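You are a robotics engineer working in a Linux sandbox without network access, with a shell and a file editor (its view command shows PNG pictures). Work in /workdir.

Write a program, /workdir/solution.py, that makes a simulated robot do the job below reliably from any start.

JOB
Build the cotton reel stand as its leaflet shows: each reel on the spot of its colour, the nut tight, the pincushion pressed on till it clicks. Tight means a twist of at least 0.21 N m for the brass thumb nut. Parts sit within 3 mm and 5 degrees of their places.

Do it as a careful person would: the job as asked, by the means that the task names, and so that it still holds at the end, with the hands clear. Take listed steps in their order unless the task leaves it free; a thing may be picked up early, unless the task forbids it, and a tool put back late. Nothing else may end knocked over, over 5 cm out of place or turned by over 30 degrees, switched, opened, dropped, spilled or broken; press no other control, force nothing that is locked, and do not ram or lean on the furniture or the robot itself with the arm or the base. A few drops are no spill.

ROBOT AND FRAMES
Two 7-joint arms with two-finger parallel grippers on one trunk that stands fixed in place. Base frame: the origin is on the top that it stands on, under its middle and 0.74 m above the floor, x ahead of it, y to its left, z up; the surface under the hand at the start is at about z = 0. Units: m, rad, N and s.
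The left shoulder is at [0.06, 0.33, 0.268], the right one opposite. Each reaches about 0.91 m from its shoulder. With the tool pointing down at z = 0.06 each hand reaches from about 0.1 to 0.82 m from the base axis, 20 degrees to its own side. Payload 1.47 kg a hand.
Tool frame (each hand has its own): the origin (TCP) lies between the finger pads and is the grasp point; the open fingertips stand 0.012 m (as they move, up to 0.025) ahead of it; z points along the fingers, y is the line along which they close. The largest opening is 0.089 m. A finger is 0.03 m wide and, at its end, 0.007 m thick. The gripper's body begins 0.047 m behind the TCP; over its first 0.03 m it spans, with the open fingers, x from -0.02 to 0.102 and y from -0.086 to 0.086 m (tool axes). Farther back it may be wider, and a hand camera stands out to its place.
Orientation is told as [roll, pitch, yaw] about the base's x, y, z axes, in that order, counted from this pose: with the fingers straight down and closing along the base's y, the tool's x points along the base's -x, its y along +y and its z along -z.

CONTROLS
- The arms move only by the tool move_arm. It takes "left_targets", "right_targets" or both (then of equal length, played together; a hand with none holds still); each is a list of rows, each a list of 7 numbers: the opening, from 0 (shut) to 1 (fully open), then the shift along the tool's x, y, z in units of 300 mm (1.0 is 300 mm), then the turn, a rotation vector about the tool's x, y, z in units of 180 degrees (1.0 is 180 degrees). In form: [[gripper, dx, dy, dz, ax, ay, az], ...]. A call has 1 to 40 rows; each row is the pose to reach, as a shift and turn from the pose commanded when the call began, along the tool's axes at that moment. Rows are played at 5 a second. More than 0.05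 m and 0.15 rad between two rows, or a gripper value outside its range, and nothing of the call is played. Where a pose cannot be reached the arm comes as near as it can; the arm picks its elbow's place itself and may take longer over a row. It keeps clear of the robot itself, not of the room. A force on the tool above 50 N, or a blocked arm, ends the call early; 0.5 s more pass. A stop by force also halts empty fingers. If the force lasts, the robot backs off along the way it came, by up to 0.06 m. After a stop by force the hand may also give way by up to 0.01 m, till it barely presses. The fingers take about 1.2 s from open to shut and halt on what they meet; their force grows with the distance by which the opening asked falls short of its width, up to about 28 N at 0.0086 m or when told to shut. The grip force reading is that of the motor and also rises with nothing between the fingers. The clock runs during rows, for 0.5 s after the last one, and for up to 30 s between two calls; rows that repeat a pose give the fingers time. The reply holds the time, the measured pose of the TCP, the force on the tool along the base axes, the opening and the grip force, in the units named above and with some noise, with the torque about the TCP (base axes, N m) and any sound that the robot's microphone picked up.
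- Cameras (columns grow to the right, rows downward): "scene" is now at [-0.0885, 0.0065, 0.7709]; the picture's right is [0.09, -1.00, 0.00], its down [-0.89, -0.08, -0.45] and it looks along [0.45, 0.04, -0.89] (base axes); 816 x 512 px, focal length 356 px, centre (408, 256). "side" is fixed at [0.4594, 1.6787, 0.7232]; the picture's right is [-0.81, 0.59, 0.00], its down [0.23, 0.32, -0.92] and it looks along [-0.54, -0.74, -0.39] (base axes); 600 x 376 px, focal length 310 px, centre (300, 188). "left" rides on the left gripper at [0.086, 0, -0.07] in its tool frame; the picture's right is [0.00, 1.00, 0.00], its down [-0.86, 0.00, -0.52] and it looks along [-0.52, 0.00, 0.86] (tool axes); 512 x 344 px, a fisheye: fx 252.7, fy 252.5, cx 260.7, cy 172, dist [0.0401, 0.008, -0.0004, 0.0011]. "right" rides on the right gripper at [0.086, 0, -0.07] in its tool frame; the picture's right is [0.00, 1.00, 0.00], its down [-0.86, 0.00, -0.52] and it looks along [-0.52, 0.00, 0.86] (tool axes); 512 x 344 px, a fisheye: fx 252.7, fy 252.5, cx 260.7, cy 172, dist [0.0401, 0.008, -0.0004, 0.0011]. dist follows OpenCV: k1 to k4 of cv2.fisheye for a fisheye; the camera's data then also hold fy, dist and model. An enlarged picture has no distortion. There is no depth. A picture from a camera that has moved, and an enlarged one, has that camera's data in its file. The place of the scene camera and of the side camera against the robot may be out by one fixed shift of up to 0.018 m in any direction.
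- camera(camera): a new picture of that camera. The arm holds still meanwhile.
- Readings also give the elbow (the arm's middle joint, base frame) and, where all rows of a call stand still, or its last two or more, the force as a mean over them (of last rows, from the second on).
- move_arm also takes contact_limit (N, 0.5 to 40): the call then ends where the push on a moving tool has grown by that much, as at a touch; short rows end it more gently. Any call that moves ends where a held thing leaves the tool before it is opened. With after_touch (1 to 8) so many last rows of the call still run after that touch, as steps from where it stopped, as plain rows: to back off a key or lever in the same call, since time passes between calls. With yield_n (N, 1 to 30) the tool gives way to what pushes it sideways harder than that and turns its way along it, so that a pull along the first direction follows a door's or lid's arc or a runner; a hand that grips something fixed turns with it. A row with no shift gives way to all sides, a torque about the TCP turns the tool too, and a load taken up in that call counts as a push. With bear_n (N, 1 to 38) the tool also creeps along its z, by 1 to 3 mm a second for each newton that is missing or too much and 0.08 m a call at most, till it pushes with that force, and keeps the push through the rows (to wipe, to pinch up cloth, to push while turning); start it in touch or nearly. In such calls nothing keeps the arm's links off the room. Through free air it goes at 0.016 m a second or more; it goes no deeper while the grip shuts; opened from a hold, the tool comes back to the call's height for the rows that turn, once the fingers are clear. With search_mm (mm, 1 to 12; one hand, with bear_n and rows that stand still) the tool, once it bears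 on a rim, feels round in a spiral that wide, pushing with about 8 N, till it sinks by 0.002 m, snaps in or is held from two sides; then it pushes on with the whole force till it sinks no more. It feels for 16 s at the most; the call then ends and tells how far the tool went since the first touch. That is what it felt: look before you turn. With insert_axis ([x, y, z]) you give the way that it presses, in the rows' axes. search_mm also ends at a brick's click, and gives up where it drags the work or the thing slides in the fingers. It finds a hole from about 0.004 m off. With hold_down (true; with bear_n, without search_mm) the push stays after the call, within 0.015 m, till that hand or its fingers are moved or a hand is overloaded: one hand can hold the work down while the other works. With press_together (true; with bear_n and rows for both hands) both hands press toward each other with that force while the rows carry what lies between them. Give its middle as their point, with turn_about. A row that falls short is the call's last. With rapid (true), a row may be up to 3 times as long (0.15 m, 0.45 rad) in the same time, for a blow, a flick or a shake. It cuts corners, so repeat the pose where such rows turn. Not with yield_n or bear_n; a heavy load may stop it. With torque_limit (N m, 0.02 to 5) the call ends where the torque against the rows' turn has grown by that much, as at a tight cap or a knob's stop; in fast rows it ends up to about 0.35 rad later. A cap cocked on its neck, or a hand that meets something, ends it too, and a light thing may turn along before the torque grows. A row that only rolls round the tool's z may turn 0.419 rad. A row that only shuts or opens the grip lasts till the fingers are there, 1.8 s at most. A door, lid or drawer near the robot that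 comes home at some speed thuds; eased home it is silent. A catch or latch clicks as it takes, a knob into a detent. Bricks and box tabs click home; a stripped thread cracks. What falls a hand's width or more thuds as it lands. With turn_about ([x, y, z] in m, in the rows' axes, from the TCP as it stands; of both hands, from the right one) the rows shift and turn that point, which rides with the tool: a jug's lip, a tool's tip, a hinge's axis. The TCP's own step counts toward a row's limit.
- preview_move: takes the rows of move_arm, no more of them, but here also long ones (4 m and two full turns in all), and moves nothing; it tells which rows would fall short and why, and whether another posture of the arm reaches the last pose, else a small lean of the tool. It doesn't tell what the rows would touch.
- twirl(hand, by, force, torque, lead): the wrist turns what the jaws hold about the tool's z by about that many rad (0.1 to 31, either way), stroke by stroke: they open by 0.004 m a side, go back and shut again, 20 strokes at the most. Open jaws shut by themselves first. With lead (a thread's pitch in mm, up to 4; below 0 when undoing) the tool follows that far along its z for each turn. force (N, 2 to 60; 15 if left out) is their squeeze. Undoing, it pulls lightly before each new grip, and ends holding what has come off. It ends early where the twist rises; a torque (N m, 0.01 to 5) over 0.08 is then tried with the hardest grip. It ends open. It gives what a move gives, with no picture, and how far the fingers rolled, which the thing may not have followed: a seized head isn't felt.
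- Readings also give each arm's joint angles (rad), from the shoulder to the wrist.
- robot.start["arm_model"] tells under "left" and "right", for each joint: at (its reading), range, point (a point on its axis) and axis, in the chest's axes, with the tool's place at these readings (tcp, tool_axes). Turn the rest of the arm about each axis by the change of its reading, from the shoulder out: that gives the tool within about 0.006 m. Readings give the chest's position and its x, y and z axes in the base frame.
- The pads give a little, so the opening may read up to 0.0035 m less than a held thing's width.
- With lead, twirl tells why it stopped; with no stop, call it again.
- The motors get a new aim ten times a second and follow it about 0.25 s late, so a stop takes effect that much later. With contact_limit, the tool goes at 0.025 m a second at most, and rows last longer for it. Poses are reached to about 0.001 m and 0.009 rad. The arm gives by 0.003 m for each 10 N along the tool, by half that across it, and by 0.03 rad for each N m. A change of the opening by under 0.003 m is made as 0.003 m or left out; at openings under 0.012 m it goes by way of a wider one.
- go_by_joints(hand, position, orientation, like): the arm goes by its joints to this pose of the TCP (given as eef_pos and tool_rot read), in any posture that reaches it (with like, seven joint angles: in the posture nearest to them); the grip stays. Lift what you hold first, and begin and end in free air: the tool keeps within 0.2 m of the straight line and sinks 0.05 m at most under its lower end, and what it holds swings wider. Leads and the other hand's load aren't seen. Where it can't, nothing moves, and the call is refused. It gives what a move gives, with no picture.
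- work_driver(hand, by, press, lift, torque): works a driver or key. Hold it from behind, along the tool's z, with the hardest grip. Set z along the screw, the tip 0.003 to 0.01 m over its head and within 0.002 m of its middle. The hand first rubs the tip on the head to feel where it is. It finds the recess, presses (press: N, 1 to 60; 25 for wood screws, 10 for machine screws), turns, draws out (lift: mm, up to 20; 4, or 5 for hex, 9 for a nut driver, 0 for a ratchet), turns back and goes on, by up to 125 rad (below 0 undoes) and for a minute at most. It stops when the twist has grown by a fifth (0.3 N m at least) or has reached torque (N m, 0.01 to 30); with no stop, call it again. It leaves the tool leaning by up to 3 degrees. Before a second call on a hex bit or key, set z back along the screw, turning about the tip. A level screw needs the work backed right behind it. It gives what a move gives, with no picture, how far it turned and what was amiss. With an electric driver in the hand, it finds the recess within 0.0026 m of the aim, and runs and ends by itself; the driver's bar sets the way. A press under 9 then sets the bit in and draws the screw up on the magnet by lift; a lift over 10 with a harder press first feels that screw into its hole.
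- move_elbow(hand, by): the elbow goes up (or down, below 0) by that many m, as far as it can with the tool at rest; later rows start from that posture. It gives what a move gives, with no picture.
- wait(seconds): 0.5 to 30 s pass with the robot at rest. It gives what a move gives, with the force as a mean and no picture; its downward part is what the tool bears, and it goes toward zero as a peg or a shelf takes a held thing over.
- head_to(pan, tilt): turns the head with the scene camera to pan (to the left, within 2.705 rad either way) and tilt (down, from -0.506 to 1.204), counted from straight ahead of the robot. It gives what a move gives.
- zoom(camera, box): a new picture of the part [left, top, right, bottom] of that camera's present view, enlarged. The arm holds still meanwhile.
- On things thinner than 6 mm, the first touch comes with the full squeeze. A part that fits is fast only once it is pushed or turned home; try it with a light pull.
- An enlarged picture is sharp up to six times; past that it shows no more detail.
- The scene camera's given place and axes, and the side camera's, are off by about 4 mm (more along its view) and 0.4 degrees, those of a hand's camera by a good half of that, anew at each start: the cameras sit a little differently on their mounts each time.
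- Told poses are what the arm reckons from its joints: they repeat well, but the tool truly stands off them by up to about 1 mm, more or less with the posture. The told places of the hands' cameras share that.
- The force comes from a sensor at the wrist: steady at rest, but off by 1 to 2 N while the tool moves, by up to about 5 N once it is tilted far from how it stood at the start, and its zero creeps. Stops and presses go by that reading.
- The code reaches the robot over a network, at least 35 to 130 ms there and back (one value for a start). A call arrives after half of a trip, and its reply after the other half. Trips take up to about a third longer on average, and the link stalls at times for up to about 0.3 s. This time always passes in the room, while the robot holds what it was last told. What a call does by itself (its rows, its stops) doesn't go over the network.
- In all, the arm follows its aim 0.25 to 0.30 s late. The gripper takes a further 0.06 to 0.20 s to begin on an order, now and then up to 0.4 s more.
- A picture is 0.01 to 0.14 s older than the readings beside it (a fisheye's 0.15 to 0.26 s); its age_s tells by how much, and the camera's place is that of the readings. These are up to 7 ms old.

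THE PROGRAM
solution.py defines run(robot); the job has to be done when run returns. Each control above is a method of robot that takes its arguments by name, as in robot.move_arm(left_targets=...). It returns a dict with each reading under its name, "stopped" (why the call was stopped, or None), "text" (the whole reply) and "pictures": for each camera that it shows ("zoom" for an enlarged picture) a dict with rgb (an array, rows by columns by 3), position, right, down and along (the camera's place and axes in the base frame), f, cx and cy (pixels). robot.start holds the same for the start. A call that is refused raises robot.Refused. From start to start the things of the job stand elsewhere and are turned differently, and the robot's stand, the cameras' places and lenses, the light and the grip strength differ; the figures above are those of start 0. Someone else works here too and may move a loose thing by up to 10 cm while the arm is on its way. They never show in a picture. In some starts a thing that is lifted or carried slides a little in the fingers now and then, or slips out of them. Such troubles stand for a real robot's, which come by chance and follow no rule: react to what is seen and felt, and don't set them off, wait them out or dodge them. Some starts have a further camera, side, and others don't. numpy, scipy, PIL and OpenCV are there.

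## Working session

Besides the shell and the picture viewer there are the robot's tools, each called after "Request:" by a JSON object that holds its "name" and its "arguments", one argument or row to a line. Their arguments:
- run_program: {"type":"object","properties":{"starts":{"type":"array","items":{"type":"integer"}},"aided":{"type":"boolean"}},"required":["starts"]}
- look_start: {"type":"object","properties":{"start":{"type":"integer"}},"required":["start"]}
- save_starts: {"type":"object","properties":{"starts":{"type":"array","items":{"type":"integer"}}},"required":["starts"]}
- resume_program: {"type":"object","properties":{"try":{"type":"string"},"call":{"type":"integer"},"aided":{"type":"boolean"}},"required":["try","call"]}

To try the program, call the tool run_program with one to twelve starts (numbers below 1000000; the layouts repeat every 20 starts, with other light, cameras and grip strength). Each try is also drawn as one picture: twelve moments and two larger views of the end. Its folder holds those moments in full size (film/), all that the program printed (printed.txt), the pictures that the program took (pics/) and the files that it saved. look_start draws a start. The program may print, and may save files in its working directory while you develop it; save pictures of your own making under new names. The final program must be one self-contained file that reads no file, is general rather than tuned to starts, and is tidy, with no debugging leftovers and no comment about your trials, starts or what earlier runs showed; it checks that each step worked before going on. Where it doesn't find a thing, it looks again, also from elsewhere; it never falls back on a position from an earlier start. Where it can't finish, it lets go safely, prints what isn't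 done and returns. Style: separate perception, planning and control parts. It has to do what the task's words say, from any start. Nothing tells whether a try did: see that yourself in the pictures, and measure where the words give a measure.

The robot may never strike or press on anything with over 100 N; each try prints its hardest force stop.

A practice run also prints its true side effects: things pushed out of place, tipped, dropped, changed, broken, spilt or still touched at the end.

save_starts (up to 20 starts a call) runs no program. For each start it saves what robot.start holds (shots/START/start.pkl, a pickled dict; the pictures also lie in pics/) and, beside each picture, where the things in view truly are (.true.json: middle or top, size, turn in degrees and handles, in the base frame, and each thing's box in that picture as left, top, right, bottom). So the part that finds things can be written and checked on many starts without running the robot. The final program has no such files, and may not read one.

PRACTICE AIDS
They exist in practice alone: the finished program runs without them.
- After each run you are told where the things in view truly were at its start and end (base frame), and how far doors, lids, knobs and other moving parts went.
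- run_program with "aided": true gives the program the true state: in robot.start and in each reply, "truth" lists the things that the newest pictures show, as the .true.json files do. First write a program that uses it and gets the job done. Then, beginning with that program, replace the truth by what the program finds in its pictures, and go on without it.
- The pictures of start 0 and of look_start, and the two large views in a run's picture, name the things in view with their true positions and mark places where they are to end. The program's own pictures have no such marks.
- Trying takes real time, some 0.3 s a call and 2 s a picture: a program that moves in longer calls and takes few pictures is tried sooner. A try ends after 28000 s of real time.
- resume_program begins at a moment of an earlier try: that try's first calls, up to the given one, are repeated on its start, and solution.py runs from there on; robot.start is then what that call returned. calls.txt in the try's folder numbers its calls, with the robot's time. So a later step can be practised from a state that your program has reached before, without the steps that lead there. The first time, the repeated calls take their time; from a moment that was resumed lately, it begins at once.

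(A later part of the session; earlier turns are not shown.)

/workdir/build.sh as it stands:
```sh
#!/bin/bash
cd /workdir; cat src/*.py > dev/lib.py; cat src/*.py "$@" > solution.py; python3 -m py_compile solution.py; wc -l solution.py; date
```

Request:
{"name": "resume_program", "arguments": {
  "try": "061_start278",
  "call": 1
}}

```text
start 278: the program ran to its end; ended at 180 s after 100 calls; force stops 0; side effects: none; picture: runs/064_start278/film.png
truly, at the start (base frame, m): reel stand base middle [0.352, 0.097, 0.09], turned 100.0 degrees; red cotton reel middle [0.238, 0.303, 0.023], turned -150.0 degrees; orange cotton reel middle [0.304, 0.342, 0.023], turned -23.0 degrees; yellow cotton reel middle [0.282, 0.456, 0.023], turned -54.0 degrees; green cotton reel middle [0.485, 0.143, 0.023], turned 1.0 degrees; blue cotton reel middle [0.417, 0.297, 0.023], turned -93.0 degrees; purple cotton reel middle [0.191, 0.13, 0.023], turned 8.0 degrees; small white cotton reel middle [0.165, -0.228, 0.016], turned 145.0 degrees; small black cotton reel middle [0.307, -0.262, 0.016], turned -147.0 degrees; small pink cotton reel middle [0.541, -0.277, 0.016], turned 172.0 degrees; turned column middle [0.569, 0.363, 0.04], turned -143.0 degrees; upper tier middle [0.353, -0.172, 0.022], turned 175.0 degrees; brass thumb nut middle [0.213, -0.061, 0.007], turned -20.0 degrees; pincushion middle [0.429, -0.333, 0.019], turned -166.0 degrees; red peg middle [0.458, 0.58, 0.065], turned 90.0 degrees; red peg middle [0.401, 0.58, 0.065], turned 90.0 degrees
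truly, at the end (base frame, m): reel stand base middle [0.352, 0.097, 0.09], turned 100.0 degrees; red cotton reel middle [0.238, 0.303, 0.023], turned -150.0 degrees; orange cotton reel middle [0.304, 0.342, 0.023], turned -23.0 degrees; yellow cotton reel middle [0.282, 0.456, 0.023], turned -54.0 degrees; green cotton reel middle [0.485, 0.143, 0.023], turned 1.0 degrees; blue cotton reel middle [0.417, 0.297, 0.023], turned -93.0 degrees; purple cotton reel middle [0.191, 0.13, 0.023], turned 8.0 degrees; small white cotton reel middle [0.165, -0.228, 0.016], turned 145.0 degrees; small black cotton reel middle [0.307, -0.262, 0.016], turned -147.0 degrees; small pink cotton reel middle [0.541, -0.277, 0.016], turned 172.0 degrees; turned column middle [0.351, 0.097, 0.066], turned -153.0 degrees; upper tier middle [0.353, -0.172, 0.022], turned 175.0 degrees; brass thumb nut middle [0.213, -0.061, 0.007], turned -20.0 degrees; pincushion middle [0.429, -0.333, 0.019], turned -166.0 degrees; red peg middle [0.401, 0.58, 0.065], turned 90.0 degrees
found 14 [True, True]
mounted ['column']
```

```bash
cd /workdir && ./build.sh; cmp solution.py /tmp/solution_062.py && echo final-restored; python3 dev/lint.py; grep -n "open(\|pickle\|/workdir\|truth" solution.py; grep -c "^def run" solution.py; tail -10 solution.py; diff /tmp/solution_060.py solution.py
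```

```text
2559 solution.py
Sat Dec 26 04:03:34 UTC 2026
final-restored
unused def run 2551
long function resemblance 43
[]
1012:                    and self._is_open(view, body, taken)
1044:    def _is_open(self, view, body, others):
1

def run(robot):
    job = Job(robot)
    try:
        job.build()
    except Unfinished as reason:
        job.let_go_safely()
        print(f"Stopped because {reason}. Not done: {'; '.join(job.undone())}.")
    else:
        print("The stand is built.")
1469a1470,1484
>     def leaps(self, posture, targets):
>         """Yields postures at the targets to which the joints have a free straight way.
> 
>         They are for an arm whose shoulder is turned over: by rows its elbow never comes level.
>         """
>         if abs(posture.joints[2]) < np.pi / 2:
>             return
>         twin = posture.joints.copy()
>         twin[:3] = wrap(twin[:3] * [1, -1, 1] + [np.pi, 0.0, np.pi])
>         twin, is_free = self.chain.posture(twin), self.headroom_test(1.0)
>         for way in self.ways(twin, twin.tool, targets):
>             between = map(self.chain.posture, np.linspace(posture.joints, way.posture.joints, 30))
>             if all(self.room_left(p) > FIXTURE_MARGIN and is_free(p.tool) for p in between):
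>                 yield way.posture
> 
1887a1903,1909
>     def leap_to(self, posture):
>         """Goes by the joints to a posture at another place; tells whether the robot agreed."""
>         self.pose = posture.tool
>         agreed = self.take_posture(posture)
>         self.pose = self.measured_pose
>         return agreed
> 
2031c2053,2054
<             if not self.back_out(arm):
---
>             leaps = self.planner(arm).leaps(arm.posture, targets)
>             if not (self.back_out(arm) or any(map(arm.leap_to, leaps))):
```

View /workdir/runs/061_start277/film.png

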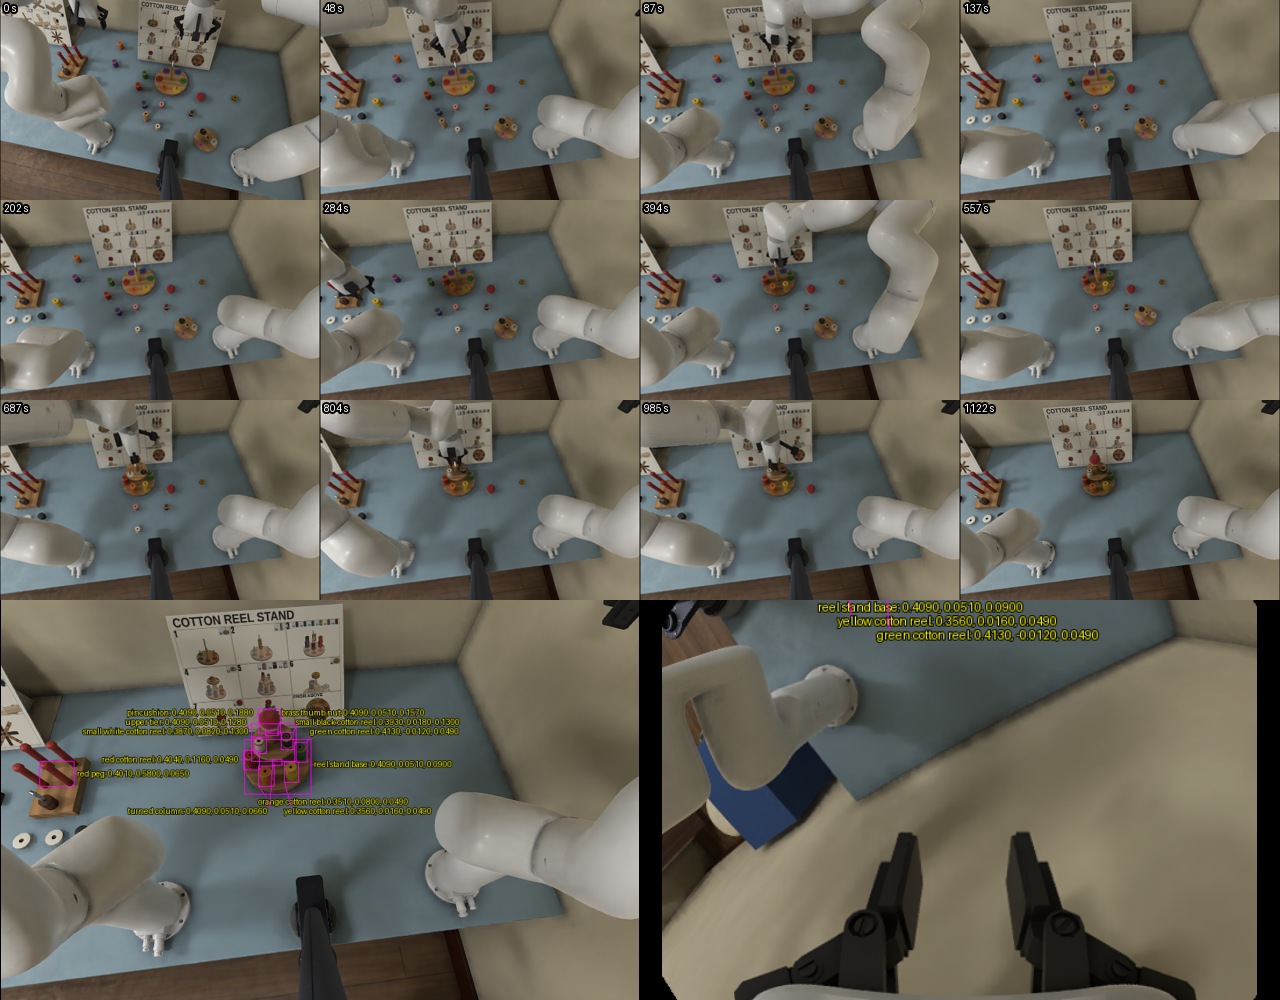

